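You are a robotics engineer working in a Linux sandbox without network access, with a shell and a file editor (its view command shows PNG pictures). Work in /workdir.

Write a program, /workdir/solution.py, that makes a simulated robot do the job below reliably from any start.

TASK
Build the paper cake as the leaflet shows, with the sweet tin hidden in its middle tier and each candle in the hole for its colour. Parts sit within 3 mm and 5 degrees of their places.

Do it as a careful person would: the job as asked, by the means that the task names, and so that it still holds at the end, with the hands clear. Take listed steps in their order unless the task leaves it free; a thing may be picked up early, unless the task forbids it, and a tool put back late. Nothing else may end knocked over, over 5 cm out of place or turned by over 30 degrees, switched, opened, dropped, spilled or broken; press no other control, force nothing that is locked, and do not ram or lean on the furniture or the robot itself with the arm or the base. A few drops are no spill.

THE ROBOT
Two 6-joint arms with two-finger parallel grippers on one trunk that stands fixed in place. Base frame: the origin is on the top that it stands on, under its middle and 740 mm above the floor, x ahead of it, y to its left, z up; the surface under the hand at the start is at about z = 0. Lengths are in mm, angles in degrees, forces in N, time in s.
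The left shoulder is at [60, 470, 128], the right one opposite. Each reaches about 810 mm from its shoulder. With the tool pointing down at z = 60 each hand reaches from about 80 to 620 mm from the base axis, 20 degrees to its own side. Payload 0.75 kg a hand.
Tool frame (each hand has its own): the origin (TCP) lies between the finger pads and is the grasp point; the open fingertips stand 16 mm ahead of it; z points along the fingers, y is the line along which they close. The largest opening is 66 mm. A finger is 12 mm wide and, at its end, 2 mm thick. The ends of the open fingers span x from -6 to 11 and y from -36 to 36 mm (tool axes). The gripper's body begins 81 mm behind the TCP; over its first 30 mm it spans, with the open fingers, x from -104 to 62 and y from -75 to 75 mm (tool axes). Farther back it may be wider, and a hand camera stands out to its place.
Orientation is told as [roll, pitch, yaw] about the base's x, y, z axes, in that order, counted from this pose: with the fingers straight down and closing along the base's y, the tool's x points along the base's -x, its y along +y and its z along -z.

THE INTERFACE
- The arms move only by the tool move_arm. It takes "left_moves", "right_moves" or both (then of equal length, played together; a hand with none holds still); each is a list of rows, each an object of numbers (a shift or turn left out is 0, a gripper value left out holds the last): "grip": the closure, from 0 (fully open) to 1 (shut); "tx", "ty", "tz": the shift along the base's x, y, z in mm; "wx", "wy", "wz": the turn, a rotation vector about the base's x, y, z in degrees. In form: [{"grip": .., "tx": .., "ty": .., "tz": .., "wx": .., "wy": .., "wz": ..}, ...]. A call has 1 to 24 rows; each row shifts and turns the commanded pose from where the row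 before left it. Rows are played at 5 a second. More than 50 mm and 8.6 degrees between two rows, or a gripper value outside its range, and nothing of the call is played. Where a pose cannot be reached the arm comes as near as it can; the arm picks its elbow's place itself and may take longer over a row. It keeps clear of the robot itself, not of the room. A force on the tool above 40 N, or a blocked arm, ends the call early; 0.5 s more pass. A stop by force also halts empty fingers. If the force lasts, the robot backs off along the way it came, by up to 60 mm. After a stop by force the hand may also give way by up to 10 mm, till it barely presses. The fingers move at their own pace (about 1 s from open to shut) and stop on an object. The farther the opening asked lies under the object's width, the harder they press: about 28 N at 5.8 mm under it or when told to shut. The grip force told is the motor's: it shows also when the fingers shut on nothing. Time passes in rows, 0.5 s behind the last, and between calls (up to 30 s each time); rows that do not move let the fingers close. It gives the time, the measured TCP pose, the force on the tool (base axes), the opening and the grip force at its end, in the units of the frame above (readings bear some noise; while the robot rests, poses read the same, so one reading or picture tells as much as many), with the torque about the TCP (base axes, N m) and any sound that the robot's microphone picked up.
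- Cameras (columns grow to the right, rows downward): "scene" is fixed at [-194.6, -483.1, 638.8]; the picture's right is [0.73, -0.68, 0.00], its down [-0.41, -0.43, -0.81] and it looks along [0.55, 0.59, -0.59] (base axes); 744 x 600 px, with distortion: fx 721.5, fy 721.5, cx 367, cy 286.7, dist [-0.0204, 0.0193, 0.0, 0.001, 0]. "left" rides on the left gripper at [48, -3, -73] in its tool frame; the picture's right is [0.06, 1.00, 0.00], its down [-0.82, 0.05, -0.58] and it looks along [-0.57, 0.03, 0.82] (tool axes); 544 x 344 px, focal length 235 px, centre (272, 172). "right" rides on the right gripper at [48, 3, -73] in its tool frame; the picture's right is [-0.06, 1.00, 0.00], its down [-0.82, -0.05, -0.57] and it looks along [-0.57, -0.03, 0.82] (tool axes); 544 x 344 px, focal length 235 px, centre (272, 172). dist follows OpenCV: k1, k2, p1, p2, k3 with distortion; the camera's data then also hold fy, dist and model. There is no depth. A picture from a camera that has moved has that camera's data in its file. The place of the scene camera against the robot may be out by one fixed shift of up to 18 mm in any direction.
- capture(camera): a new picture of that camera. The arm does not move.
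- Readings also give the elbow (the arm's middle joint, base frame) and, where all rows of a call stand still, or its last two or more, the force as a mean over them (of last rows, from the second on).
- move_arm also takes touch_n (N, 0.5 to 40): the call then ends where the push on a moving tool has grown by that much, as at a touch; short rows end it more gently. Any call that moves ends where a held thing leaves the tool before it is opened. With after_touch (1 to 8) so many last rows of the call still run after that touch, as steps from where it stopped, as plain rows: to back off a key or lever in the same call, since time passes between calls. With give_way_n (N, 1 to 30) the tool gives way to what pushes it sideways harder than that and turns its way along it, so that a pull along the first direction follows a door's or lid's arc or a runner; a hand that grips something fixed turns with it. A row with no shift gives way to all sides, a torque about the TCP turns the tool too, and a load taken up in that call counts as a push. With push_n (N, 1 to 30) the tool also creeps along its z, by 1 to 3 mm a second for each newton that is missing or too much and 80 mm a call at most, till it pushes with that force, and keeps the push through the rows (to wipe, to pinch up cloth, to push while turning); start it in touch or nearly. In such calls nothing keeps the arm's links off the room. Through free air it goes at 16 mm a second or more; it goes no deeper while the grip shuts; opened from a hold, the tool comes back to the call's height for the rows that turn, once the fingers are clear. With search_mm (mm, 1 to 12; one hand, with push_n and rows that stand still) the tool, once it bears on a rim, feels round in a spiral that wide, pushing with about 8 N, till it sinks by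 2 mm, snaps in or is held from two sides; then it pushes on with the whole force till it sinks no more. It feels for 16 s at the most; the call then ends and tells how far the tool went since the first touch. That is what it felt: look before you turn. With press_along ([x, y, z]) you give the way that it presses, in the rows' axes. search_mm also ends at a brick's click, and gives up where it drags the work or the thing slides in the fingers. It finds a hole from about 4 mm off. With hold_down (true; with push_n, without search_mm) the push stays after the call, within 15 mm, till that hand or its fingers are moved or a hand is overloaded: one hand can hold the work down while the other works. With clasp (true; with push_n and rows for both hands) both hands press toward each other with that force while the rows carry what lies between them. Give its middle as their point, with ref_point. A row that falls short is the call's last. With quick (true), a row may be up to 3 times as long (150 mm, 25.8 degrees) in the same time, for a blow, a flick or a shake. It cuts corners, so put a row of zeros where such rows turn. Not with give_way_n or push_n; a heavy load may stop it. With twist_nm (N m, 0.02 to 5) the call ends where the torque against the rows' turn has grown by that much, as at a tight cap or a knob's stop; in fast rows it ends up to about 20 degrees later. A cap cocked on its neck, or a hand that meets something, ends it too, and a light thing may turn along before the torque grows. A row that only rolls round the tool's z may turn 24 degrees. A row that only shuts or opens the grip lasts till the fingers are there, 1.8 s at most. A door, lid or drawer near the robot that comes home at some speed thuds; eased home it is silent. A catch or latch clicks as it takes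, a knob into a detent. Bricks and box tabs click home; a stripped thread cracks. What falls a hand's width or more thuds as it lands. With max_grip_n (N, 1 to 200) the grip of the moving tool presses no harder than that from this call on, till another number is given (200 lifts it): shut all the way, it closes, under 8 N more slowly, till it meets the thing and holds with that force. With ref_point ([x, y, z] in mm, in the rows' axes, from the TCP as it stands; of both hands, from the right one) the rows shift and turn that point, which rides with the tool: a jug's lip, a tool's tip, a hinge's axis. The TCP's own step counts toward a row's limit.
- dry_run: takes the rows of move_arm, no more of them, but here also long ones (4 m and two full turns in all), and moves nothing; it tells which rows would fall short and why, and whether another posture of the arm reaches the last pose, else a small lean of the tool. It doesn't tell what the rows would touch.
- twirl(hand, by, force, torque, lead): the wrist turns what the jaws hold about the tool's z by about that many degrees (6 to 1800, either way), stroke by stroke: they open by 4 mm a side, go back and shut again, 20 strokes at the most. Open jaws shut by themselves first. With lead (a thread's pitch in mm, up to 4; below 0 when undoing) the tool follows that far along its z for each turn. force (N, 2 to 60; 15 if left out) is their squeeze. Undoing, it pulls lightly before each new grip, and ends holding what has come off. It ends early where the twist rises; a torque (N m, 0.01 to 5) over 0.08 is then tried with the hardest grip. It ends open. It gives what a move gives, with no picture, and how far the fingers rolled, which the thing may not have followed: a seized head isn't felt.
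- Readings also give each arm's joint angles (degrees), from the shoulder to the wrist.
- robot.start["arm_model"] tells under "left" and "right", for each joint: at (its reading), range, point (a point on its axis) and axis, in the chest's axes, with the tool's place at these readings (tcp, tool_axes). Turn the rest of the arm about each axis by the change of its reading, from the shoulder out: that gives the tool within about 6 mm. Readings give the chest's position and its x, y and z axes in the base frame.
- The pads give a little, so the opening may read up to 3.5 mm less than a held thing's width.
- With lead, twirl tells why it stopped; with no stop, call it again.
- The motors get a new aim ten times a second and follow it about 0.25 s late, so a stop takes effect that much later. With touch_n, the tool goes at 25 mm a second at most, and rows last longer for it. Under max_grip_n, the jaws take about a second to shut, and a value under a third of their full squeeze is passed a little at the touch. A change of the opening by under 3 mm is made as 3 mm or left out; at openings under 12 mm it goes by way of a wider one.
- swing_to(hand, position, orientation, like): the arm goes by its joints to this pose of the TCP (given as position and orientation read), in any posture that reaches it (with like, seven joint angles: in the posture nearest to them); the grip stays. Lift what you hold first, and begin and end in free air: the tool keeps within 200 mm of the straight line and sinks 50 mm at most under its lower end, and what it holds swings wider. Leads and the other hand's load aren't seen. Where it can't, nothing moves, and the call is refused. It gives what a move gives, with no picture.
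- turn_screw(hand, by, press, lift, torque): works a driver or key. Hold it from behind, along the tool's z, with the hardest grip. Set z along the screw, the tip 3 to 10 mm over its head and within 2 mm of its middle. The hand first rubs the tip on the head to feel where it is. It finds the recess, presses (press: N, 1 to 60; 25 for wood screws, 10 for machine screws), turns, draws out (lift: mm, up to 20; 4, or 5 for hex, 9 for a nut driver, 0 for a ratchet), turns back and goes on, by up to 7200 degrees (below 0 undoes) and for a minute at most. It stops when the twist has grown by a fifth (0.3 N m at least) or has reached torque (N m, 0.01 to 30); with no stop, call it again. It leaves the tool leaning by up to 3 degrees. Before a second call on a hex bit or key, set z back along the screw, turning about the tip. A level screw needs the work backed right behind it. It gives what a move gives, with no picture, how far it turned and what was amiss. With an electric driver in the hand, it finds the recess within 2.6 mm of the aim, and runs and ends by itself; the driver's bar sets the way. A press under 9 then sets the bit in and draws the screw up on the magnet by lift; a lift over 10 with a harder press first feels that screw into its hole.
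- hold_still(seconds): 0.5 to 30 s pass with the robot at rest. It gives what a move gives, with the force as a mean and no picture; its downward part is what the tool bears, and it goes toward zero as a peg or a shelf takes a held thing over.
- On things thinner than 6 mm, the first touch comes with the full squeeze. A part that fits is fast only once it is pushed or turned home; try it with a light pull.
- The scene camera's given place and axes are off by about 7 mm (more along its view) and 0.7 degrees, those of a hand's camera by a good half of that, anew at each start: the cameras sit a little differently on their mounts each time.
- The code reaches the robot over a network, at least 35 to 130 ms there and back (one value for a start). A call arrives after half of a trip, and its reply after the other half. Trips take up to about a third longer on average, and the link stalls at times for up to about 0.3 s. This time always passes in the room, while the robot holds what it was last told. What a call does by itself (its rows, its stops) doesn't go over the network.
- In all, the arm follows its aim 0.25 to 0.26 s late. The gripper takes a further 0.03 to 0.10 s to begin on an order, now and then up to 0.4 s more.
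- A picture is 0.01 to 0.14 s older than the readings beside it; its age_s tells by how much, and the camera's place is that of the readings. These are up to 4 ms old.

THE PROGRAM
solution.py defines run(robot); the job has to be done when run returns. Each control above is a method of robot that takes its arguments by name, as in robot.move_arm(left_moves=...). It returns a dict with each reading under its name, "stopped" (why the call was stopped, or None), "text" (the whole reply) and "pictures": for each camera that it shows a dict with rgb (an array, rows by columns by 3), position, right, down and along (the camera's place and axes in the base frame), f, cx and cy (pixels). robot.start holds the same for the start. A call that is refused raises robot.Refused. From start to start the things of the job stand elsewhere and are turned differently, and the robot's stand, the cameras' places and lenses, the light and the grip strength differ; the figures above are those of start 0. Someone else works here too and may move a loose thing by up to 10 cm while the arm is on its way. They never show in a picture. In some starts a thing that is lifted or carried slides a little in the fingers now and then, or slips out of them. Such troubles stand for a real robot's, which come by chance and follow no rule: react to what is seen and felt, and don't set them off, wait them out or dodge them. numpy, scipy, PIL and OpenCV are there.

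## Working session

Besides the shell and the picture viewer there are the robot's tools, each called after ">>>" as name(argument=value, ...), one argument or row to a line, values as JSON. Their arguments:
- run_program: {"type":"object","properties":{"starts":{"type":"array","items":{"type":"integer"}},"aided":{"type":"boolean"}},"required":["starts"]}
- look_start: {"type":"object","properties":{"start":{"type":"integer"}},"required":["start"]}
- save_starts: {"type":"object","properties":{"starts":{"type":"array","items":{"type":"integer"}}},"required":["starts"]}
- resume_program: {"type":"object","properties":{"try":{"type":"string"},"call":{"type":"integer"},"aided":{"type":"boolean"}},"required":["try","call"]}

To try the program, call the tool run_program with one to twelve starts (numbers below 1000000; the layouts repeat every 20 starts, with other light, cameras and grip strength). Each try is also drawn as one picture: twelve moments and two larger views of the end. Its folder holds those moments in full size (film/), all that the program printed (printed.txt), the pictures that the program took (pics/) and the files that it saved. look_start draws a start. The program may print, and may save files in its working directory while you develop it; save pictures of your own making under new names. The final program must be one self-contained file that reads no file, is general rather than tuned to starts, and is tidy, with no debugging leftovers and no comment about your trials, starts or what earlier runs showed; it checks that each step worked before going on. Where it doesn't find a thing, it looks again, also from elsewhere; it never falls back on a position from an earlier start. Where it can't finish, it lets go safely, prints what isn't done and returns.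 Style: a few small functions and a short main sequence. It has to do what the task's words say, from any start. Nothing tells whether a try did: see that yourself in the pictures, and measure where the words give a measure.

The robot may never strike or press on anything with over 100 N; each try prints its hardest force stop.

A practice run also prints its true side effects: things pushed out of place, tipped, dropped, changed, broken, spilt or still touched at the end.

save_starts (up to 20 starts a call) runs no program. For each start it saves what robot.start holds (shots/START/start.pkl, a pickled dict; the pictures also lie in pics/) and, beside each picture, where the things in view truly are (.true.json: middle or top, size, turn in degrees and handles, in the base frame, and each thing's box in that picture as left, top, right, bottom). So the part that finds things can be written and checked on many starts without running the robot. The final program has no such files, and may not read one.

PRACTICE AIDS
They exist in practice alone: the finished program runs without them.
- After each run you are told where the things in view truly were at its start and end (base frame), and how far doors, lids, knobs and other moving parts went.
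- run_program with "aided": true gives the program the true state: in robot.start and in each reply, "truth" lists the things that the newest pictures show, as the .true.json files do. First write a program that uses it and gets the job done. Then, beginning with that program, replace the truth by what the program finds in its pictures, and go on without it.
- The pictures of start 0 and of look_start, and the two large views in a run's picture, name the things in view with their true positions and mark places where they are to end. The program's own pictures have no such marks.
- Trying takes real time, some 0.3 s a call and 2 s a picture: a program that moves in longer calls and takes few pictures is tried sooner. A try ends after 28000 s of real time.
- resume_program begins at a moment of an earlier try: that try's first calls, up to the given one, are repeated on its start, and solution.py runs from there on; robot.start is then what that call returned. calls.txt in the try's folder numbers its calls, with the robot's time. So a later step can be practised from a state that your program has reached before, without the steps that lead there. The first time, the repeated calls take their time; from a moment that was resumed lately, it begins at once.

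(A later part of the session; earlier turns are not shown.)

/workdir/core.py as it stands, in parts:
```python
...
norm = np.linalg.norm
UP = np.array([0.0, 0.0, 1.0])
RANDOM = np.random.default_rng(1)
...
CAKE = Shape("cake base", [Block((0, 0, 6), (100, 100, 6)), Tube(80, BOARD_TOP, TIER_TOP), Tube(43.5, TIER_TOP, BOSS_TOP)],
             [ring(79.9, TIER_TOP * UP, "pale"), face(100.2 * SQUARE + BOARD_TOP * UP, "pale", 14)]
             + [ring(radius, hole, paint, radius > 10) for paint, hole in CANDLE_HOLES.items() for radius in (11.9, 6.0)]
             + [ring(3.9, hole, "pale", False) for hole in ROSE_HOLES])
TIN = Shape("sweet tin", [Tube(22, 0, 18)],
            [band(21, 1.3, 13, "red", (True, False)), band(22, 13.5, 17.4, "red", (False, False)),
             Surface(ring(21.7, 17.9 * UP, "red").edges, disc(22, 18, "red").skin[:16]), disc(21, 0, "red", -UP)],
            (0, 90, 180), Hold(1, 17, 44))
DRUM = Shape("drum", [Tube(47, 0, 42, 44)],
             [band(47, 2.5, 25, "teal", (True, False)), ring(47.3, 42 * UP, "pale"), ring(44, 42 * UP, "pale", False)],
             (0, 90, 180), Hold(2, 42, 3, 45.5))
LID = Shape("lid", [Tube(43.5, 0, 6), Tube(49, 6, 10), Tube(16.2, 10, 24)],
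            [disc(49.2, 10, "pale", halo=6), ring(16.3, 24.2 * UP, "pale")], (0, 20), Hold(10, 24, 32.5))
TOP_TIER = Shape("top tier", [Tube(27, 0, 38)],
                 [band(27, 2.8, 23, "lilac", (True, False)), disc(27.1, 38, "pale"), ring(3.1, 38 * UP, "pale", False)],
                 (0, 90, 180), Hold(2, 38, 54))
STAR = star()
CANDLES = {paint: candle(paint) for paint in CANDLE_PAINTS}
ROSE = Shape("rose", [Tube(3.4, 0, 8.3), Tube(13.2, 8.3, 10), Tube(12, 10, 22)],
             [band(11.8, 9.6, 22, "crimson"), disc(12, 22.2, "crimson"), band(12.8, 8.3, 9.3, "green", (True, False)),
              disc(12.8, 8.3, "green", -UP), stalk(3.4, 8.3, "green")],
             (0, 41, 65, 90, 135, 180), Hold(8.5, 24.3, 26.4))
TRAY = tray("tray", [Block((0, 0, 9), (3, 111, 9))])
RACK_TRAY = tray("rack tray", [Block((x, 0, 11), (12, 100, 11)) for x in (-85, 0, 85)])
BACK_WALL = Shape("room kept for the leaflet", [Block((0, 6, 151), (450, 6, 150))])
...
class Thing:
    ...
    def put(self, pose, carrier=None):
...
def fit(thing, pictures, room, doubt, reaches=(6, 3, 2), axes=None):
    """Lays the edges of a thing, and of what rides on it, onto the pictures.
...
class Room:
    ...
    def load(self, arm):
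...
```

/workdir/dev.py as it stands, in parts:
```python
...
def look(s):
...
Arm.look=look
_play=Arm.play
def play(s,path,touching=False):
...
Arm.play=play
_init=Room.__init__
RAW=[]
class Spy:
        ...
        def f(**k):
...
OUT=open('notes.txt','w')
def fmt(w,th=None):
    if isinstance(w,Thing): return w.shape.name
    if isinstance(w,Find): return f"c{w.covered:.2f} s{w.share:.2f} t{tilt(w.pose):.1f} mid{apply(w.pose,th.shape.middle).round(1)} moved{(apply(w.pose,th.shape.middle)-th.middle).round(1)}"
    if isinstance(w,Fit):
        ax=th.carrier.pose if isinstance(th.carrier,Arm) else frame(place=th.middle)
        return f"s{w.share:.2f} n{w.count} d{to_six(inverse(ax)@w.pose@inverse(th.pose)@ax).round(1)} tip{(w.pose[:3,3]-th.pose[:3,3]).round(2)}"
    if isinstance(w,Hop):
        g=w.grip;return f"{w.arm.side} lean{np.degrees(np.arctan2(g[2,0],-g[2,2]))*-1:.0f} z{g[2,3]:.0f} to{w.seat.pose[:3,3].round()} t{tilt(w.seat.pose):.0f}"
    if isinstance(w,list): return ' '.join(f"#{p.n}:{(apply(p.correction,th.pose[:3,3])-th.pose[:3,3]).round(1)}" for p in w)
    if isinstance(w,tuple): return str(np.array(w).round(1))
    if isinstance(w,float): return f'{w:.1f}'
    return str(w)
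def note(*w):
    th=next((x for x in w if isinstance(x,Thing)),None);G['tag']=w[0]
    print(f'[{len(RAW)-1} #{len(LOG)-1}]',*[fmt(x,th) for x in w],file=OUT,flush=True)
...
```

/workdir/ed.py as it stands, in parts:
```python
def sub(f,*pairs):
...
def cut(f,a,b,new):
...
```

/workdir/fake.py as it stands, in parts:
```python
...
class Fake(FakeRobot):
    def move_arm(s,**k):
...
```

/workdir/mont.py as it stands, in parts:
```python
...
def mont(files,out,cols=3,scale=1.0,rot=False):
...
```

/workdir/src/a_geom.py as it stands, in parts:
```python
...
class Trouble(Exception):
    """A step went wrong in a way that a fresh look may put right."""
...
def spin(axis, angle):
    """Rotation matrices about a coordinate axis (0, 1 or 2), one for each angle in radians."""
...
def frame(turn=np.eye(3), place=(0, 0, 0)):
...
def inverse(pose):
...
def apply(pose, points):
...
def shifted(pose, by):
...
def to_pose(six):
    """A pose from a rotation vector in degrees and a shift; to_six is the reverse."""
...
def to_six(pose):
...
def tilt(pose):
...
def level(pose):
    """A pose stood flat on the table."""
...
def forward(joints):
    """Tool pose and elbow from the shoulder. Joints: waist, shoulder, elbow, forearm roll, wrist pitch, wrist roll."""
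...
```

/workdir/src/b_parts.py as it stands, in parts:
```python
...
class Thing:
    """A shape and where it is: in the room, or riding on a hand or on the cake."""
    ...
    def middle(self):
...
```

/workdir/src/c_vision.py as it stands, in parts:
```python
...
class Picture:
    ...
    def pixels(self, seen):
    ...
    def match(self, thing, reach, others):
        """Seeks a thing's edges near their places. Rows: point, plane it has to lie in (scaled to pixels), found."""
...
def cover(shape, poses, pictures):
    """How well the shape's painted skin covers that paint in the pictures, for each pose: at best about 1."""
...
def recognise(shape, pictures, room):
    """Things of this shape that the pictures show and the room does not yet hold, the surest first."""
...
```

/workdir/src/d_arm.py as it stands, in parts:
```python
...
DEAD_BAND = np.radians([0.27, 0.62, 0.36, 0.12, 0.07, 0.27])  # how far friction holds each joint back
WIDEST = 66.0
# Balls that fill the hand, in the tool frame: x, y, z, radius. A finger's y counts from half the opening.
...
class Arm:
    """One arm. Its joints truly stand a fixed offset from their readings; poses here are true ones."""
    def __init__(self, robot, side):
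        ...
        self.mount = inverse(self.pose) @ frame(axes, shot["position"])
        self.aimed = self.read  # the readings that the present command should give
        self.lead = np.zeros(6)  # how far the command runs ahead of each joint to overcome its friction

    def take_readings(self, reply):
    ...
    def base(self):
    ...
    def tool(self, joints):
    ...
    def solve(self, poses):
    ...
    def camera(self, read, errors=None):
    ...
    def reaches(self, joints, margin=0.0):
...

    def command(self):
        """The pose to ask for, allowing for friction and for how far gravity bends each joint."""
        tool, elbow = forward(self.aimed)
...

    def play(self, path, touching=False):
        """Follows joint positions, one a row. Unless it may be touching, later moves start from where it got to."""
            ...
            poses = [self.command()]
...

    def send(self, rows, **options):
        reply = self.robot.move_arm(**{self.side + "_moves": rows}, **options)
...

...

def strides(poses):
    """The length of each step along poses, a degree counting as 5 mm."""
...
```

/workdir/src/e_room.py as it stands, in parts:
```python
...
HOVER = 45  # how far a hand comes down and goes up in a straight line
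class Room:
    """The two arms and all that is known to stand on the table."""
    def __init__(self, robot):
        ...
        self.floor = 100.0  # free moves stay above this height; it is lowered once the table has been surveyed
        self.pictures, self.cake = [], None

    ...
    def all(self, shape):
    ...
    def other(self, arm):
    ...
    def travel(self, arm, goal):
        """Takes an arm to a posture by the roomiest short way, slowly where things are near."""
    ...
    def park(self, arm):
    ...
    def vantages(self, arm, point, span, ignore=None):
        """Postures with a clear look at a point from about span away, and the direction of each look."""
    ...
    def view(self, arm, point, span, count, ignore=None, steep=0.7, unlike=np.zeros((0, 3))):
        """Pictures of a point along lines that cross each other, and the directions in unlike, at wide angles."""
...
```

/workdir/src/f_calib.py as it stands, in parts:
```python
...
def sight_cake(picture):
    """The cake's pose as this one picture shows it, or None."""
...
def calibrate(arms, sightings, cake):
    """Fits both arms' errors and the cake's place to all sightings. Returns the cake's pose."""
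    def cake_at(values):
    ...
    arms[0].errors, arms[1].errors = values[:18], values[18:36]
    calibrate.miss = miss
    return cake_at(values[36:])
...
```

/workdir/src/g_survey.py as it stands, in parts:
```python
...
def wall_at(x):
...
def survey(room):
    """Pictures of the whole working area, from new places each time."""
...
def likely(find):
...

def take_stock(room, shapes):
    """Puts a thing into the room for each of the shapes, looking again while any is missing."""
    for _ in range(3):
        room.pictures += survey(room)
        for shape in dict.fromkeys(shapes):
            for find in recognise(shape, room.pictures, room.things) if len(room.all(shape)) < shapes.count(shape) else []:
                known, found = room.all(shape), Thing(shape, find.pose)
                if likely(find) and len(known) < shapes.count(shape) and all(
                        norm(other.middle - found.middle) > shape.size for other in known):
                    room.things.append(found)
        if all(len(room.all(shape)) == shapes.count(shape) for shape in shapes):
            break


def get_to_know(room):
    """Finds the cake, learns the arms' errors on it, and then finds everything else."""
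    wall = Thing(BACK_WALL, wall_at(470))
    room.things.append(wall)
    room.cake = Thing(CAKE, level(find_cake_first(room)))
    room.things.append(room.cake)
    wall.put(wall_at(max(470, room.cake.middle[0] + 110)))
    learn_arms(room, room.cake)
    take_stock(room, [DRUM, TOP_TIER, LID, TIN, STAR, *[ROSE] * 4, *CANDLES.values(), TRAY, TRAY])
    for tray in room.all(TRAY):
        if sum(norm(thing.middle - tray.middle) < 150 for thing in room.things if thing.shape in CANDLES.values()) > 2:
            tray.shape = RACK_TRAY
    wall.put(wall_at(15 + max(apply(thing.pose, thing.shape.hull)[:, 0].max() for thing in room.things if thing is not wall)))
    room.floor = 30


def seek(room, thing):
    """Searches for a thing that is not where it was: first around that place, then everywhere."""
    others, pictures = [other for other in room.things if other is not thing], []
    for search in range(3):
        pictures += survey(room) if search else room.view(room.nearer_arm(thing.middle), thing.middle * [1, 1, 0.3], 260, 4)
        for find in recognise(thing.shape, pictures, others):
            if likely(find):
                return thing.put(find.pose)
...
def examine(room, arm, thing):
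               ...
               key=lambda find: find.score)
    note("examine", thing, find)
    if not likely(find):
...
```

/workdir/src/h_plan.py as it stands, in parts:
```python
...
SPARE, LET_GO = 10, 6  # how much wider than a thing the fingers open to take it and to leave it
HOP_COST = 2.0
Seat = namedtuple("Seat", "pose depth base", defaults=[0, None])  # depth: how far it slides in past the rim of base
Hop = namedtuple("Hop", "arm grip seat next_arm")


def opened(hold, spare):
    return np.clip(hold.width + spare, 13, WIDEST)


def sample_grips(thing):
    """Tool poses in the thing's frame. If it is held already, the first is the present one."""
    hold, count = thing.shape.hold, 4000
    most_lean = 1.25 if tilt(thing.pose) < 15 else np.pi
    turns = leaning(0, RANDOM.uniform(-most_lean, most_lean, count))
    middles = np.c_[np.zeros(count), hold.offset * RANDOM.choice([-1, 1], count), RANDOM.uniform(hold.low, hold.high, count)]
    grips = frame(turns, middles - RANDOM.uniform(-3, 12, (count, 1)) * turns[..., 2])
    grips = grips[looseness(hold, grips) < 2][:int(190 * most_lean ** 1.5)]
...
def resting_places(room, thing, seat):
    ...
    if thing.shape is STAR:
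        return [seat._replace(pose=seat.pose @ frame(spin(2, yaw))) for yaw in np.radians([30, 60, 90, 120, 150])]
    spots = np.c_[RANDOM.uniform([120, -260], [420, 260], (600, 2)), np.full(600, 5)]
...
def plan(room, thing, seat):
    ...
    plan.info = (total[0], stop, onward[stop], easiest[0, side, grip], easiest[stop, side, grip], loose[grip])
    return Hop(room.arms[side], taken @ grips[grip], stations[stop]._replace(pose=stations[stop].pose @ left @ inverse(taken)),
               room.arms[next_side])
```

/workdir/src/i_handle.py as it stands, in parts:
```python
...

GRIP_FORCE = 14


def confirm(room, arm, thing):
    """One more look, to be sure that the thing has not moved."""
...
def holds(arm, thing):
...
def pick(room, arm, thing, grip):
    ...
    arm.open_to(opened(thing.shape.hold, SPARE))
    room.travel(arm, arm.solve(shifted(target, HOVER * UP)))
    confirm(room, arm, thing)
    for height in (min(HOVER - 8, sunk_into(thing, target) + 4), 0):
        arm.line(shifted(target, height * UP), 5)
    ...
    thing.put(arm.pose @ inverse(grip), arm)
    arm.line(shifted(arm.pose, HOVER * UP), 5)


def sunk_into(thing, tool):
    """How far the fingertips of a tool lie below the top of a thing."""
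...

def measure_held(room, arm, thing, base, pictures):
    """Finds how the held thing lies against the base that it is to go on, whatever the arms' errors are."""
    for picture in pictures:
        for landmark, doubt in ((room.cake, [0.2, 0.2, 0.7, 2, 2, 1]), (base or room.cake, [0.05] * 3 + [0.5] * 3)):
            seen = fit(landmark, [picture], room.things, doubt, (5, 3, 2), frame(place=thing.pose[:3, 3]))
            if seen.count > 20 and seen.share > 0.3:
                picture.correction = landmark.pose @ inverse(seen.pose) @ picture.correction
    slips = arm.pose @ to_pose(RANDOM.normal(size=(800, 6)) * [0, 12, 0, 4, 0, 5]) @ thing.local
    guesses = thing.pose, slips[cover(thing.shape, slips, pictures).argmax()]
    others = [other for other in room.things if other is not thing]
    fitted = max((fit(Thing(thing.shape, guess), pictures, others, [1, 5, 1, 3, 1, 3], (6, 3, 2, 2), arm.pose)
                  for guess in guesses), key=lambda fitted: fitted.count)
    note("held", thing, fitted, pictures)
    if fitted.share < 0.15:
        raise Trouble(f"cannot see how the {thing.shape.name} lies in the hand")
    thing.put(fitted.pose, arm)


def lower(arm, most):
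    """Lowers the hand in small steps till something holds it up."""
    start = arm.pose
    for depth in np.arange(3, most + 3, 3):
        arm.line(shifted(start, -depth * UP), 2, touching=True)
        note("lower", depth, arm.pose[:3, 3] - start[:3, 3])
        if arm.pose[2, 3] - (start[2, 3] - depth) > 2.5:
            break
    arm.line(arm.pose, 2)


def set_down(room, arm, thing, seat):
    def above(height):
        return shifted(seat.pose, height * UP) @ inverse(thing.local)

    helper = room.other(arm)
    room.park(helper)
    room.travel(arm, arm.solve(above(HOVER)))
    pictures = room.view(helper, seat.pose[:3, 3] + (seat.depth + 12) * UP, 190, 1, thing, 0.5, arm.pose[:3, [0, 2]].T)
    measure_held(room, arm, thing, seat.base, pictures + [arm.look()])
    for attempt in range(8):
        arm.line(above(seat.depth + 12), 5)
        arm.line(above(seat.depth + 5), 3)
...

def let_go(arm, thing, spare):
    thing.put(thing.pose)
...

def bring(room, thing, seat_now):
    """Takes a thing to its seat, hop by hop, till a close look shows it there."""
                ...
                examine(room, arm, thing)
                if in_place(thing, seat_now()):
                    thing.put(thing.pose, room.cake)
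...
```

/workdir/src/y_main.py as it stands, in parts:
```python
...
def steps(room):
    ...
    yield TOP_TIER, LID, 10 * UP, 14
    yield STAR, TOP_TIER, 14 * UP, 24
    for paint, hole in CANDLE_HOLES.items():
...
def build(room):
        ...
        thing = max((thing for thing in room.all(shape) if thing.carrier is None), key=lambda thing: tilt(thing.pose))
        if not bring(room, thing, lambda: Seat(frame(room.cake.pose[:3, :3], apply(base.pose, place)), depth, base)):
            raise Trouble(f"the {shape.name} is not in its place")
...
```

```bash
cd /workdir && cat runs/015_start0/out.txt
```

```text
left 0 0 V2 
 rad [ 0.48 -0.14  0.26 -0.24  0.61  0.17 -0.2  -0.08  0.22] 
 tan [-1.6  -0.2   0.01 -0.06  0.49  0.51  0.1   0.26  0.17] 
 z   [ 1.4 -0.9  0.2 -0.7  0.5 -0.5 -1.1  0.1 -0.1] 
 wander [-0.01  0.05 -2.47] [0.23 0.14 0.45]
left 0 0 V2slow 
 rad [ 1.72 -0.49 -0.   -0.06  0.17 -0.32 -0.06 -0.6  -0.44] 
 tan [-1.98 -5.43  0.22  0.14  0.46 -0.11  0.08  0.29  0.23] 
 z   [ 2.9 -1.2 -0.1 -0.4 -0.4 -0.1 -0.3 -1.4  0.5] 
 wander [ 0.26  0.16 -2.06] [0.17 0.11 0.28]
left 0 0 V3 
 rad [ 1.3   0.75 -0.43  0.07  0.05  0.56 -0.26 -0.14  0.12] 
 tan [-0.87  2.76  0.25 -0.82  0.34  0.98 -0.01  0.17 -0.3 ] 
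 z   [ 3.4 -0.4  0.6  0.1 -0.4  0.3 -0.6 -0.2 -0.4] 
 wander [ 0.19  0.15 -2.57] [0.19 0.21 0.4 ]
left 0 0 V4 
 rad [ 1.05  0.75 -0.88 -0.02 -0.61 -0.1  -0.05 -0.17 -0.56] 
 tan [-0.71 -5.19 -0.03  0.08 -0.27  0.16 -0.12 -0.28  0.31] 
 z   [ 2.4 -0.5 -2.4 -0.8 -1.1  0.6  0.2 -0.5 -0.3] 
 wander [-0.06  0.21 -2.39] [0.29 0.1  0.54]
right 30 0 V2 
 rad [-0.06 -0.2   0.2   0.58 -0.41  0.46  0.11 -0.13 -0.39] 
 tan [-0.17  0.31  0.49  0.25 -0.5  -0.2  -0.13  0.12  0.55] 
 z   [ 1.3 -0.2 -0.2 -0.7 -2.2 -0.3 -0.5 -0.9 -0.7] 
 wander [ 0.24  0.08 -1.6 ] [0.27 0.17 0.57]
right 30 0 V2slow 
 rad [-0.24  0.12  0.11  0.05  0.32 -0.26  0.32 -0.34  0.07] 
 tan [-2.76 -4.3   0.57  0.4   0.28 -0.05  0.02  0.02 -0.08] 
 z   [ 1.9  0.   0.1 -0.7 -0.1 -2.3 -0.1 -1.1 -0.5] 
 wander [ 0.21  0.14 -2.01] [0.57 0.21 0.93]
right 30 0 V3 
 rad [ 0.16 -0.49  0.37 -0.36  0.73  0.   -0.22 -0.37  0.03] 
 tan [ 2.61  0.11 -0.7   1.37 -1.06 -0.83 -0.21 -0.61 -0.41] 
 z   [ 2.2 -1.4  0.5 -1.   1.7  0.2  0.4 -1.2  0.6] 
 wander [ 0.33  0.48 -2.37] [0.38 0.52 0.78]
right 30 0 V4 
 rad [-0.6  -0.07  0.36 -0.22 -0.48 -0.41 -0.18 -0.01 -0.07] 
 tan [ 0.71 -4.34 -1.68  0.17 -0.24 -0.55  0.41 -0.43 -0.34] 
 z   [ 0.9  1.2  0.7 -3.3 -1.5 -1.1 -0.7  0.6 -0.1] 
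 wander [-0.05  0.25 -2.24] [0.35 0.15 0.92]
right 30 50 V2 
 rad [ 0.56 -0.69 -0.28  0.49 -0.19 -0.21  0.05  0.54 -0.16] 
 tan [-0.18 -5.2  -0.16 -0.14 -0.15  0.07 -0.36 -0.37 -0.01] 
 z   [-0.1 -2.  -1.   0.4 -1.1 -0.8  0.1  0.1 -0.6] 
 wander [ 0.28  0.04 -1.77] [0.34 0.17 0.52]
right 30 50 V2slow 
 rad [-0.84 -0.13 -0.02  0.18 -0.26  0.24 -0.27 -0.01  0.01] 
 tan [ 0.17 -1.58 -0.04  0.19  0.74 -0.12 -0.03  0.12 -0.37] 
 z   [ 2.4  0.  -0.7 -1.9 -1.3 -0.6 -0.9  0.   0.1] 
 wander [-0.02  0.13 -2.31] [0.27 0.19 0.28]
right 30 50 V3 
 rad [ 0.45  0.15 -0.04 -0.83  0.1  -0.33 -0.26  0.28  0.11] 
 tan [3.23 1.87 0.1  0.26 0.46 0.35 0.39 0.09 0.38] 
 z   [ 2.   0.3 -0.3  0.   0.1  0.6  0.6 -1.1  0.6] 
 wander [-0.09  0.03 -3.1 ] [0.15 0.1  0.72]
right 30 50 V4 
 rad [-0.    0.39 -0.81  0.76 -0.04 -0.65  0.49 -0.58 -0.24] 
 tan [ 0.25 -0.13 -0.01  0.41 -0.68  0.32 -0.6  -0.18 -0.52] 
 z   [ 0.7  0.5 -1.3  0.7 -0.4 -1.3  0.4 -1.7  0.1] 
 wander [ 0.03  0.11 -2.07] [0.54 0.2  0.5 ]
```

```bash
cd /workdir
cat > t13.py <<'E'
import sys,pickle,glob,numpy as np
for fn in sorted(glob.glob('runs/*/log.pkl')):
    if len(sys.argv)>1 and not any(a in fn for a in sys.argv[1:]): continue
    d=pickle.load(open(fn,'rb'))
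    if not isinstance(d,dict) or 'raw' not in d: continue
    last={};pos=None
    for n,(name,k,o) in enumerate(d['raw']):
        if 'left_position' in o: pos=(o['time_s'],o['left_position'],o['right_position'])
        for t in o.get('truth') or []:
            nm=t.get('name');m=np.array(t.get('middle',[0,0,0]))
            if 'rose' in nm: continue
            if nm in last and np.linalg.norm(m-last[nm][1])>8 and n<130: print(fn,nm,last[nm],n,m,pos)
            last[nm]=(n,m,pos)
E
python3 t13.py | cut -c1-330 | head -20
```

```text
(no output)
```

```bash
cd /workdir && sed -i 's/and n<130/and n<int(__import__("os").environ.get("N",130))/' t13.py && N=300 python3 t13.py 011_start4 | cut -c1-330 | head; head -12 runs/011_start4/notes.txt | cut -c1-200; python3 - <<'E'
import pickle
d=pickle.load(open('/workdir/runs/011_start4/log.pkl','rb'))
for n,(name,k,o) in enumerate(d['raw'][:260]):
    c=[t for t in o.get('truth') or [] if 'cake' in t['name']]
    if c and n%12==0: print(n,name,c[0]['middle'],c[0].get('turn'))
print(d['raw'][0][2]['truth'][0])
E
```

```text
[232 #76] examine sweet tin c0.54 s0.78 t0.2 mid[391.9 332.   17.3] moved[0.5 0.2 0.7]
[232 #76] in place? sweet tin [ -76.56 -333.44  -59.73] 0.2 0.0
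[232 #76] plan sweet tin left lean-4 z20 to[257.  18.  68.] t0 [    3.4     1.  -9999.      0.1     0.3     0.9]
[236 #77] confirm sweet tin s0.97 n31 d[-1.3 -1.3 -0.  -0.5  0.1  0.2] tip[-0.26 -0.06  0.23]
[247 #77] gripped sweet tin 42.7 [ 0.39 -0.16  0.09 -0.47  0.24  1.9 ]
[254 #79] held sweet tin s0.29 n18 d[ 0.1  0.2  0.   1.3  0.  -2.1] tip[ 0.88 -0.73  2.24] #78:[ 0.  -0.1  0.2] #79:[0. 0. 0.]
[258 #81] held sweet tin s0.31 n19 d[ 0.1 -0.   0.  -0.1  0.   0.1] tip[-0.06  0.03 -0.1 ] #80:[-0.6 -0.3 -0.6] #81:[0. 0. 0.]
[258 #81] settled [-0.    0.27 -0.26  0.39  0.14  4.62]
[259 #81] lower 3 [-0.1   0.29 -2.82]
[260 #81] lower 6 [-0.33  0.5  -4.73]
[261 #81] lower 9 [ 1.03  0.78 -7.56]
[262 #81] lowered [ 0.01  0.32  0.17 -2.88  0.02 -3.33]Traceback (most recent call last):
  File "<stdin>", line 5, in <module>
KeyError: 'middle'
```

```bash
cd /workdir && python3 - <<'E'
import pickle
d=pickle.load(open('/workdir/runs/011_start4/log.pkl','rb'))
print(d['raw'][0][2]['truth'][:2]);print(d['raw'][5][2]['truth'][:1])
E
```

```text
[{'name': 'paper cake base', 'centre': [304.0, 50.0, 34.0], 'size': [200.0, 200.0, 68.0], 'yaw': 175.0, 'tilt': 0, 'foot_top_z': [0.0, 68.0]}, {'name': 'middle tier drum', 'centre': [433.0, 252.0, 29.0], 'size': [94.0, 94.0, 42.0], 'yaw': -87.0, 'tilt': 0, 'foot_top_z': [8.0, 50.0]}]
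[{'name': 'paper cake base', 'centre': [304.0, 50.0, 34.0], 'size': [200.0, 200.0, 68.0], 'yaw': 175.0, 'tilt': 0, 'foot_top_z': [0.0, 68.0]}]
```

```bash
cd /workdir && sed -i "s/t.get('middle',\[0,0,0\])/t['centre']/" t13.py && N=300 python3 t13.py 008 009 010 011_start4| cut -c1-330 | head -12
```

```text
runs/011_start4/log.pkl paper cake base (46, array([304.,  50.,  34.]), (155.0, [290.7, 93.9, 173.9], [308.7, -401.9, 267.4])) 47 [234.  21.  34.] (158.7, [284.0, 135.8, 134.7], [308.7, -401.9, 267.5])
runs/011_start4/log.pkl sweet tin (247, array([411., 375.,  17.]), (689.0, [413.1, 370.7, 25.0], [301.5, -391.5, 266.1])) 248 [412. 373.  62.] (691.9, [414.7, 369.8, 70.4], [301.5, -391.5, 266.1])
runs/011_start4/log.pkl sweet tin (248, array([412., 373.,  62.]), (691.9, [414.7, 369.8, 70.4], [301.5, -391.5, 266.1])) 249 [406. 224. 116.] (696.1, [406.7, 216.1, 122.8], [301.4, -391.6, 266.2])
runs/011_start4/log.pkl sweet tin (249, array([406., 224., 116.]), (696.1, [406.7, 216.1, 122.8], [301.4, -391.6, 266.2])) 250 [313.  57. 126.] (700.0, [309.9, 45.4, 132.2], [301.4, -391.6, 266.2])
runs/011_start4/log.pkl sweet tin (250, array([313.,  57., 126.]), (700.0, [309.9, 45.4, 132.2], [301.4, -391.6, 266.2])) 251 [306.  48. 127.] (703.9, [302.3, 35.9, 132.5], [301.4, -391.6, 266.2])
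runs/011_start4/log.pkl sweet tin (254, array([306.,  48., 126.]), (708.6, [302.1, 35.8, 132.1], [230.4, -102.5, 167.5])) 255 [304.  51.  89.] (711.4, [300.8, 39.8, 94.6], [230.1, -102.6, 167.0])
runs/011_start4/log.pkl sweet tin (255, array([304.,  51.,  89.]), (711.4, [300.8, 39.8, 94.6], [230.1, -102.6, 167.0])) 256 [304.  49.  81.] (712.8, [300.2, 37.7, 87.1], [230.0, -102.7, 166.8])
```

```bash
cd /workdir && cat show.py meas.py t6.py | head -90
```

```text
import sys,pickle,re
from mont import *
d=pickle.load(open(sys.argv[1]+'/log.pkl','rb'));ims=[]
for i,e in enumerate(d['log']):
    if re.search(sys.argv[4],f"{i}:{e['tag']}"):
        im=e['shot']['rgb'][::-1,::-1,::-1].copy()
        if len(sys.argv)>5: x0,y0,x1,y1=map(int,sys.argv[5].split(','));im=im[y0:y1,x0:x1].copy()
        cv2.putText(im,f"{i}:{e['tag']}",(2,10),0,.35,(0,255,255));ims.append(im)
mont(ims,'v/m.png',int(sys.argv[2]),float(sys.argv[3]))
from core import *
import core,pickle,sys
from mont import mont
np.set_printoptions(precision=2,suppress=True,linewidth=170)
rad=np.radians
class FakeRobot:
    def __init__(s,k=0): s.start=pickle.load(open(f'/workdir/shots/{k}/start.pkl','rb'))
def load(run,k=None):
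    d=pickle.load(open(run+'/log.pkl','rb'))
    k=int(run.split('start')[-1])%20
    r=FakeRobot(k);A={s:Arm(r,s) for s in('left','right')}
    for s in A: A[s].errors=d['errors'][s]
    P=[]
    for e in d['log']:
        a=A[e['side']];a.read=e['read'];a.mount=e.get('mount',a.mount);a.opening=e['opening'];p=Picture(a,e['shot']);p.e=e;P.append(p)
    return d,A,P
def tool(A,e,side):
    a=A[side];return a.base@forward(e['all'][side][0]+rad(a.errors[:6]))[0]
def rectify(p,T,u,v,o,ur,vr,res=.1):
    """image on plane through o (frame T) with axes u,v; grid lines every 5"""
    us=np.arange(ur[0],ur[1],res);vs=np.arange(vr[1],vr[0],-res)
    pts=np.array(o)+us[None,:,None]*np.array(u)+vs[:,None,None]*np.array(v)
    px=p.pixels(apply(inverse(p.camera)@T,pts)).astype(np.float32)
    im=cv2.remap(p.e['shot']['rgb'][...,::-1].copy(),px[...,0],px[...,1],cv2.INTER_CUBIC)
    im=(255*(im/255.)**.6).astype(np.uint8);ov=im.copy()
    st=10 if ur[1]-ur[0]>70 else 5
    for x in range(int(np.ceil(ur[0]/st))*st,int(ur[1]),st):
        c=int((x-ur[0])/res);cv2.line(ov,(c,0),(c,im.shape[0]),(255,255,0));cv2.putText(im,str(x),(c+1,10),0,.33,(0,255,255)) if x%(2*st)==0 else 0
    for y in range(int(np.ceil(vr[0]/st))*st,int(vr[1]),st):
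        c=int((vr[1]-y)/res);cv2.line(ov,(0,c),(im.shape[1],c),(255,255,0));cv2.putText(im,str(y),(1,c-1),0,.33,(0,255,255)) if y%(2*st)==0 else 0
    return cv2.addWeighted(im,.8,ov,.2,0)
NAMES={'sweet tin':TIN,'middle tier drum':DRUM,'tier lid':LID,'top tier':TOP_TIER,'star topper':STAR,'paper rose':ROSE,**{p+' paper candle':s for p,s in CANDLES.items()}}
def truth(d,k):
    T=[]
    src=json.load(open(f'/workdir/shots/{k%20}/pics/000_scene.true.json'))['things']+[t for e in d['log'] for t in (e['truth'] or [])]
    for t in src:
        if not any(u['name']==t['name'] and (t['name']!='paper rose' or norm(np.subtract(u['centre'],t['centre']))<5) for u in T): T.append(t)
    return T
def true_things(d,k):
    T=truth(d,k);c=[t for t in T if t['name']=='paper cake base'][0];G=d['cake']@inverse(frame(spin(2,rad(c['yaw'])),c['centre'][:2]+[0]))
    G=frame(place=d['cake'][:3,3]-(c['centre'][:2]+[0]))
    out=[]
    for t in T:
        if t['name'] in NAMES:
            th=Thing(NAMES[t['name']],G@frame(spin(2,rad(t['yaw'])),t['centre'][:2]+[t['foot_top_z'][0]]));th.t=t;th.c=apply(G,t['centre']);out.append(th)
    return out
def draw(p,things,scale=1,mask=False):
    im=cv2.resize((255*np.clip(p.rgb[...,::-1],0,1)**.8).astype(np.uint8),None,fx=scale,fy=scale,interpolation=cv2.INTER_CUBIC)
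    if mask:
        cs,_=cv2.findContours(cv2.resize(p.fingers.astype(np.uint8),None,fx=scale,fy=scale,interpolation=0),cv2.RETR_LIST,1);cv2.drawContours(im,cs,-1,(0,255,255),1)
    for th in things:
        e=th.shape.outline(apply(inverse(th.pose),p.camera[:3,3]));w=apply(th.pose,e[:,:3]);w=w[~hidden([t for t in things if t.shape is not STAR],w,p.camera[:3,3])]
        for x,y in (p.pixels(apply(inverse(p.camera),w))+.5)*scale:
            if 0<=x<im.shape[1] and 0<=y<im.shape[0]: cv2.circle(im,(int(x),int(y)),1 if scale>1 else 0,(255,255,0),-1)
    return im[::-1,::-1].copy()
import json
from meas import *
import re
def groups(run):
    d,A,P=load(run);k=int(run.split('start')[-1]);TT=true_things(d,k);out=[]
    i=[n for n,p in enumerate(P) if p.e['tag'] in NAMES]
    for n in i[::3]:
        ps=P[n:n+3]
        if len(ps)<3 or len({p.e['tag'] for p in ps})>1: continue
        c=[t for t in TT if t.t['name']==ps[0].e['tag']]
        th=min(c,key=lambda t:sum(norm(p.pixels(apply(inverse(p.camera),t.c))-[272,108]) for p in ps))
        out.append((th,ps))
    return d,TT,out
def crop(p,th,things,s=3,h=None):
    c=p.pixels(apply(inverse(p.camera),th.middle));r=h or int(1.15*th.shape.size*235/norm(p.camera[:3,3]-th.middle));s=120/r
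    im=draw(p,things,s);H,W=im.shape[:2];im=cv2.copyMakeBorder(im,300,300,300,300,0);x,y=int(W-c[0]*s)+300,int(H-c[1]*s)+300
    return im[y-120:y+120,x-120:x+120]
if __name__=='__main__':
  ims=[]
  for run in sys.argv[2:]:
    d,TT,G=groups('runs/'+run)
    for th,ps in G:
        if not re.search(sys.argv[1],th.t['name']): continue
        if th.shape is ROSE or th.t.get('tilt',0)>5: th.put(evolve(th.shape,th.c,ps,4)[0])
        f=fit(th,ps,TT,[3,3,10,5,5,5] if th.shape is not ROSE else [15,15,15,5,5,5],(8,4,2,2));th.put(f.pose)
        print(run,th.t['name'],th.t['size'],th.t.get('tilt'),'mid',th.middle-th.c,'tilt',np.degrees(np.arccos(f.pose[2,2])).round(1),'z',f.pose[2,3].round(1),round(f.share,2),f.count,cover(th.shape,f.pose[None],ps))
```

```bash
cd /workdir && cat > e1.py <<'E'
from ed import *
cut('d_arm.py','    def play(self','    def send(','''    def play(self, path):
        """Follows joint positions, one a row."""
        aimed = self.read
        for part in np.array_split(np.vstack([path, path[-1:]]) - np.radians(self.errors[:6]), 1 + len(path) // 24):
            poses = [self.command(aimed)]
            for target in part:
                moves = np.abs(target - aimed) > 1e-4
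                self.lead = np.where(moves, np.sign(target - aimed) * DEAD_BAND, self.lead)
                aimed = np.where(moves, target, aimed)
                poses.append(self.command(aimed))
            poses = np.array(poses)
            self.send(np.c_[np.diff(poses[:, :3, 3], axis=0), to_six(poses[1:] @ inverse(poses[:-1]))[:, :3]])
            if strides(forward(np.array([aimed, self.read]))[0])[0] > 30:
                raise Trouble(f"the {self.side} arm fell short")

''')
cut('d_arm.py','    def send(','def strides','''    def send(self, rows, keys=("tx", "ty", "tz", "wx", "wy", "wz"), **options):
        reply = self.robot.move_arm(**{self.side + "_moves": [dict(zip(keys, map(float, row))) for row in rows]}, **options)
        self.take_readings(reply)
        if reply["stopped"]:
            self.lead = np.zeros(6)
            raise Trouble(f"the {self.side} arm stopped: {reply['stopped']}")

    def follow(self, path, speeds):
        """Plays a finely sampled path at so many mm a row, easing in and out."""
        gone = np.r_[0, np.cumsum(strides(self.tool(path)) + 1e-6)]
        speeds = np.minimum(speeds, np.minimum(4 + 0.9 * gone, 1.5 + 1.2 * (gone[-1] - gone)))
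        speeds = (speeds + 0.7 * np.abs(gone - gone[:, None])).min(1)
        time = np.r_[0, np.cumsum(np.diff(gone) / speeds[1:])]
        marks = np.linspace(0, time[-1], int(time[-1]) + 2)[1:]
        self.play(np.stack([np.interp(marks, time, column) for column in path.T], 1))

    def line(self, pose, speed=5):
        """Moves the tool straight to a pose."""
        path = self.solve(self.pose @ to_pose(to_six(inverse(self.pose) @ pose) * np.linspace(0, 1, 30)[:, None]))
        if not self.reaches(path, -0.04).all():
            raise Trouble(f"the {self.side} arm cannot reach that far")
        self.follow(path, speed)

    def shift(self, steps):
        """Plain shifts, one a row. Nothing is allowed for, so the same shifts lag in the same way each time."""
        for change in self.solve(shifted(self.pose, steps)) - self.joints:
            self.lead = np.clip(self.lead + change, -DEAD_BAND, DEAD_BAND)
        self.send(np.vstack([steps, np.zeros((2, 3))]))

    def line_up(self, point, place, within):
        """Brings a point on the tool to a place by coming down on it again and again, less the miss."""
        slack = 2.4 * np.copysign(DEAD_BAND[0], self.lead[0]) * np.cross(UP, self.pose[:3, 3] - self.shoulder)
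        for gain in (1, 1, 0.6, 0.6, 0.6, 0.6):
            miss = apply(self.pose, point) - place
            note("miss", miss)
            if norm(miss * [1, 1, 0.2]) < within:
                break
            self.shift(np.vstack([10 * UP - slack - gain * miss, 4 * UP + 0.6 * slack, 0.4 * slack, descent(14)]))

    def lower(self, point, height, stride=7):
        """Sinks till a point on the tool is at a height or is held up. Returns how far it has stayed behind."""
        lag = 0
        while apply(self.pose, point)[2] > height + 0.7 and lag < 4:
            before = apply(self.pose, point)
            step = min(before[2] - height, stride - lag)
            self.shift(descent(step))
            lag = max(lag + step + apply(self.pose, point)[2] - before[2], 0)
            note("lower", step, lag, apply(self.pose, point) - before)
        return lag

    def open_to(self, width, **options):
        self.send([[np.clip(1 - width / WIDEST, 0, 1)]], ["grip"], **options)

    def grasp(self):
        """Shuts the fingers and waits till they have stopped."""
        for _ in range(6):
            before = self.opening
            self.open_to(0, max_grip_n=GRIP_FORCE)
            if before - self.opening < 0.3:
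                break


def descent(by):
    """Steps down that slow toward the end."""
    steps = np.minimum(1.5 + 0.5 * np.arange(20), 4)
    steps = steps[:1 + np.searchsorted(steps.cumsum(), by)][::-1]
    return -(steps * by / steps.sum())[:, None] * UP


''')
sub('d_arm.py','''        self.aimed = self.read  # the readings that the present command should give
''','','def command(self):\n        """The pose to ask for, allowing','def command(self, aimed):\n        """The pose to ask for to get these readings, allowing','self.aimed','aimed','WIDEST = 66.0','WIDEST, GRIP_FORCE = 66.0, 14')
sub('i_handle.py','GRIP_FORCE = 14\n\n\n','')
cut('i_handle.py','    for height in (min(HOVER - 8','def sunk_into','''    clear = shifted(target, min(HOVER - 8, sunk_into(thing, target) + 4) * UP)
    arm.line(clear)
    arm.line_up(np.zeros(3), clear[:3, 3], 0.7)
    arm.lower(np.zeros(3), target[2, 3] + 4, HOVER)
    arm.lower(np.zeros(3), target[2, 3])
    arm.grasp()
    note("gripped", thing, arm.opening, to_six(inverse(target) @ arm.pose))
    if not holds(arm, thing):
        raise Trouble(f"the fingers missed the {thing.shape.name}")
    thing.put(arm.pose @ inverse(grip), arm)
    arm.line(shifted(arm.pose, HOVER * UP))


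''')
cut('i_handle.py','def measure_held','def let_go','''def measure_held(room, arm, thing, base, pictures):
    """Finds how the held thing lies against the base that it is to go on, whatever the arms' errors are."""
    if base:
        follow_cake(room, pictures)
    for picture in pictures:
        for landmark, doubt in ((room.cake, [0.2, 0.2, 0.3, 1, 1, 1]), (base or room.cake, [0.05] * 3 + [0.5] * 3)):
            seen = fit(landmark, [picture], room.things, doubt, (5, 3, 2), frame(place=thing.pose[:3, 3]))
            if seen.count > 20 and seen.share > 0.3:
                picture.correction = landmark.pose @ inverse(seen.pose) @ picture.correction
    slips = arm.pose @ to_pose(RANDOM.normal(size=(800, 6)) * [0, 12, 0, 4, 0, 5]) @ thing.local
    guesses = thing.pose, slips[cover(thing.shape, slips, pictures).argmax()]
    others = [other for other in room.things if other is not thing]
    kept, slipped = (fit(Thing(thing.shape, guess), pictures, others, [1, 5, 1, 3, 1, 3], (6, 3, 2, 2), arm.pose)
                     for guess in guesses)
    fitted = slipped if slipped.count > 1.2 * kept.count + 3 else kept
    note("held", thing, fitted, pictures, fitted is slipped)
    if fitted.share < 0.15:
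        raise Trouble(f"cannot see how the {thing.shape.name} lies in the hand")
    thing.put(fitted.pose, arm)


def set_down(room, arm, thing, seat):
    def above(height):
        return shifted(seat.pose, height * UP) @ inverse(thing.local)

    helper = room.other(arm)
    room.park(helper)
    room.travel(arm, arm.solve(above(HOVER)))
    pictures = room.view(helper, seat.pose[:3, 3] + (seat.depth + 12) * UP, 190, 1, thing, 0.5, arm.pose[:3, [0, 2]].T)
    measure_held(room, arm, thing, seat.base, pictures + [arm.look()])
    arm.line(above(seat.depth + 14))
    for attempt in range(10):
        arm.line(above(seat.depth + 4), 3)
        measure_held(room, arm, thing, seat.base, [helper.look(), arm.look()])
        aside = 0.4 * attempt ** 0.5 * spin(2, 2.4 * attempt)[:, 0]
        arm.line_up(thing.local[:3, 3], seat.pose[:3, 3] + (seat.depth + 3) * UP + aside, 0.35 if seat.depth else 0.8)
        note("settled", thing.pose[:3, 3] - seat.pose[:3, 3], tilt(thing.pose))
        lag = arm.lower(thing.local[:3, 3], seat.pose[2, 3] - 1)
        note("lowered", thing.pose[:3, 3] - seat.pose[:3, 3], tilt(thing.pose))
        if not seat.depth or thing.pose[2, 3] < seat.pose[2, 3] + seat.depth - 3.5:
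            arm.shift([0.8 * lag * UP])
            return let_go(arm, thing, LET_GO if seat.base else SPARE)
        arm.shift([lag * UP])
        arm.line(shifted(arm.pose, 10 * UP))
    raise Trouble(f"the {thing.shape.name} does not go in")


''')
sub('i_handle.py',"HOVER * UP), 5)","HOVER * UP))")
sub('h_plan.py','''Seat = namedtuple("Seat", "pose depth base", defaults=[0, None])  # depth: how far it slides in past the rim of base
Hop = namedtuple("Hop", "arm grip seat next_arm")
''','''Hop = namedtuple("Hop", "arm grip seat next_arm")


class Seat(Thing):
    """A place for a thing: on the table, or on a base into whose rim it slides by depth."""

    def __init__(self, pose, base=None, depth=0):
        super().__init__(None)
        self.base, self.depth = base, depth
        self.put(pose, base)

    def turned(self, turn):
        return Seat(self.pose @ turn, self.base, self.depth)
''','seat._replace(pose=seat.pose @ frame(spin(2, yaw)))','seat.turned(frame(spin(2, yaw)))',
'''stations[stop]._replace(pose=stations[stop].pose @ left @ inverse(taken)),
               room''','''stations[stop].turned(left @ inverse(taken)), room''')
sub('i_handle.py','seat_now()','seat','seat_now','seat')
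sub('y_main.py','lambda: Seat(frame(room.cake.pose[:3, :3], apply(base.pose, place)), depth, base)','Seat(frame(room.cake.pose[:3, :3], apply(base.pose, place)), base, depth)',
 'TOP_TIER, 14 * UP, 24','TOP_TIER, 20 * UP, 18')
cut('f_calib.py','    calibrate.miss',None,'''    return cake_at(values[36:]), int((norm(miss, axis=1) > 15).sum())


def find_cake(room):
    """The cake's pose, as a free hand sees it from high above the middle of the table."""
    for x, y in ((350, 0), (250, 100), (450, -100), (250, -100), (450, 100)):
        for arm in [arm for arm in room.arms if not room.load(arm)]:
            room.park(room.other(arm))
            for picture in room.view(arm, np.array([x, y, 50.0]), 330, 1):
                sighting = sight_cake(picture)
                if sighting:
                    return level(picture.camera @ sighting.cake_in_camera)
    raise Trouble("the cake base is nowhere to be seen")


def follow_cake(room, pictures):
    """Corrects the cake's pose by the pictures, or finds it anew if it has been moved."""
    seen = fit(room.cake, pictures, room.things, [0.01, 0.01, 1, 3, 3, 0.01], (6, 3, 2))
    note("cake", room.cake, seen)
    if seen.share < 0.3:
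        room.cake.put(find_cake(room))
        raise Trouble("the cake base had moved")
    room.cake.put(seen.pose)


def learn_arms(room):
    """Fits the arms' errors to looks at the cake from unlike postures. False if the cake moved meanwhile."""
    sightings, room.pictures = [], []
    for arm in room.arms:
        arm.errors = np.zeros(18)
    room.cake.put(find_cake(room))
    for arm, count in zip(room.arms * 2, (5, 10, 5)):
        room.park(room.other(arm))
        postures, _ = room.vantages(arm, room.cake.middle + 15 * UP, 230, room.cake)
        enough = len(sightings) + count
        for _ in range(count + 5):
            visited = np.array([arm.read] + [picture.joints for picture in room.pictures if picture.arm is arm])
            room.travel(arm, postures[norm((postures[:, None] - visited) * [4, 2, 2, 2, 2, 0.6], axis=2).min(1).argmax()])
            room.pictures.append(arm.look())
            sighting = sight_cake(room.pictures[-1])
            if sighting:
                sightings.append(sighting)
                pose, misfits = calibrate(room.arms, sightings, room.cake.pose)
                if misfits > 2:
                    return False
                room.cake.put(pose)
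            if len(sightings) == enough:
                break
    return len(sightings) > 15
''')
sub('f_calib.py',"to all sightings. Returns the cake's pose.","to the sightings. Returns its pose and how many do not fit.")
cut('g_survey.py','def take_stock','def seek','''def take_stock(room, shapes):
    """Puts a thing into the room for each of the shapes, looking again while any is missing."""
    for _ in range(4):
        pictures, room.pictures = room.pictures + survey(room), []
        cake = find_cake(room)
        if np.abs(cake - room.cake.pose).max() > 8:
            room.cake.put(cake)
            continue
        for shape in dict.fromkeys(shapes):
            for find in recognise(shape, pictures, room.things) if len(room.all(shape)) < shapes.count(shape) else []:
                known, found = room.all(shape), Thing(shape, find.pose)
                if likely(find) and len(known) < shapes.count(shape) and all(
                        norm(other.middle - found.middle) > shape.size for other in known):
                    room.things.append(found)
                    note("stock", found, find)
        if all(len(room.all(shape)) == shapes.count(shape) for shape in shapes):
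            break


def get_to_know(room):
    """Finds the cake, learns the arms' errors on it, and then finds everything else."""
    wall = Thing(BACK_WALL, wall_at(470))
    room.things += [wall, room.cake]
    room.cake.put(find_cake(room))
    wall.put(wall_at(max(470, room.cake.middle[0] + 110)))
    if not any(learn_arms(room) for _ in range(4)):
        raise Trouble("the looks at the cake base do not agree")
    take_stock(room, [DRUM, TOP_TIER, LID, TIN, STAR, *[ROSE] * 4, *CANDLES.values(), TRAY, TRAY])
    for tray in room.all(TRAY):
        if sum(norm(thing.middle - tray.middle) < 150 for thing in room.things if thing.shape in CANDLES.values()) > 2:
            tray.shape = RACK_TRAY
    farthest = max(apply(thing.pose, thing.shape.hull)[:, 0].max() for thing in room.things if thing is not wall)
    wall.put(wall_at(max(farthest + 15, wall.pose[0, 3])))
    room.floor = 30


''')
sub('e_room.py','self.pictures, self.cake = [], None','self.pictures, self.cake = [], Thing(CAKE, frame(place=[350, 0, 0]))')
E
python3 e1.py && ./build.sh && python3 -c "import core" && cat > /tmp/p.py <<'E'
s=open('/workdir/dev.py').read()
i=s.index('_play=Arm.play');j=s.index('_init=Room.__init__')
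s=s[:i]+s[j:]
s=s.replace('''def note(*w):
''','''import os;os.makedirs('ov',exist_ok=True)
def overlay(name,pics,th,pose,size=220):
    room=G['room'];keep=th.local;th.put(pose,th.carrier);ims=[]
    for p in pics:
        mid=th.middle-(8*UP if isinstance(th.carrier,Arm) else 0);r=int(max(1.3*th.shape.size,25)*p.focal/norm(p.camera[:3,3]-mid));c=p.pixels(apply(inverse(p.camera),mid));s=size/2/max(r,5)
        M=np.array([[-s,0,size/2+s*c[0]],[0,-s,size/2+s*c[1]]]);im=cv2.warpAffine((255*np.clip(p.rgb[...,::-1],0,1)**.7).astype(np.uint8),M,(size,size),flags=cv2.INTER_CUBIC)
        for t in room.things:
            if len(t.shape.edges) and (t is th or t is room.cake or t.carrier is room.cake):
                rows=p.match(t,2,[o for o in room.things if o.shape is not STAR or t.shape is not STAR])
                ok=(rows[:,7]>0)&(np.abs((rows[:,:3]*rows[:,3:6]).sum(1)-rows[:,6])<.9)
                for (x,y),g in zip(p.pixels(apply(inverse(p.camera),rows[:,:3]))@M[:,:2].T+M[:,2],ok):
                    if 0<=x<size and 0<=y<size: im[int(y):int(y)+2,int(x):int(x)+2]=((0,255,0) if t is th else (255,255,0)) if g else (255,0,255)
        cv2.putText(im,f'{name} #{p.n}',(2,10),0,.35,(0,255,255));ims.append(im)
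    th.local=keep
    for k,im in enumerate(ims): cv2.imwrite(f'ov/{len(RAW)-1:04d}_{name.replace(" ","_")}_{k}.jpg',im,[1,92])
def note(*w):
    th=next((x for x in w if isinstance(x,Thing)),None);pics=next((x for x in w if isinstance(x,list)),None);f=next((x for x in w if isinstance(x,(Fit,Find))),None)
    if pics and th and f: overlay(w[0]+' '+th.shape.name,pics,th,f.pose)
    if w[0]=='examine': w=w[:3]
    if w[0] in('held','settled','gripped') : w=w+(true_of(th),) if th else w
''').replace("def fmt(w,th=None):","""def true_of(th):
    return ''
def fmt(w,th=None):
    if isinstance(w,np.ndarray): return str(w.round(1)).replace('  ',' ').replace('[ ','[')""")
open('/workdir/dev.py','w').write(s)
E
python3 /tmp/p.py && sed -i 's/note("examine", thing, find)/note("examine", thing, find, pictures)/' src/g_survey.py && ./build.sh && echo "import sys; sys.path.insert(0,'/workdir')
from dev import run" > solution.py && cat > ov.py <<'E'
import sys,glob,re,cv2
from mont import mont
ims=[cv2.imread(f) for r in sys.argv[3:] for f in sorted(glob.glob(f'runs/{r}/ov/*.jpg')) if re.search(sys.argv[1],f.split('/')[-1])]
print(len(ims));mont(ims[:24],'v/m.png',int(sys.argv[2]),1)
E
cat mont.py
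```

```text
import cv2,numpy as np,sys,glob
def mont(files,out,cols=3,scale=1.0,rot=False):
    ims=[]
    for f in files:
        im=cv2.imread(f) if isinstance(f,str) else f
        if rot: im=im[::-1,::-1].copy()
        im=cv2.resize(im,None,fx=scale,fy=scale,interpolation=cv2.INTER_CUBIC)
        if isinstance(f,str): cv2.putText(im,f.split('/')[-1][:-4],(4,14),0,0.5,(0,255,255),1)
        ims.append(im)
    h=max(i.shape[0] for i in ims);w=max(i.shape[1] for i in ims)
    ims=[cv2.copyMakeBorder(i,0,h-i.shape[0],0,w-i.shape[1],0) for i in ims]
    while len(ims)%cols: ims.append(ims[0]*0)
    cv2.imwrite(out,np.vstack([np.hstack(ims[i:i+cols]) for i in range(0,len(ims),cols)]))
if __name__=='__main__':
    # mont.py rundir cols scale n1 n2 ...
    d=sys.argv[1]; fs=[]
    for n in sys.argv[4:]:
        fs+=sorted(glob.glob(f'{d}/pics/{int(n):03d}_*.png'))
    mont(fs,'v/m.png',int(sys.argv[2]),float(sys.argv[3]))
```

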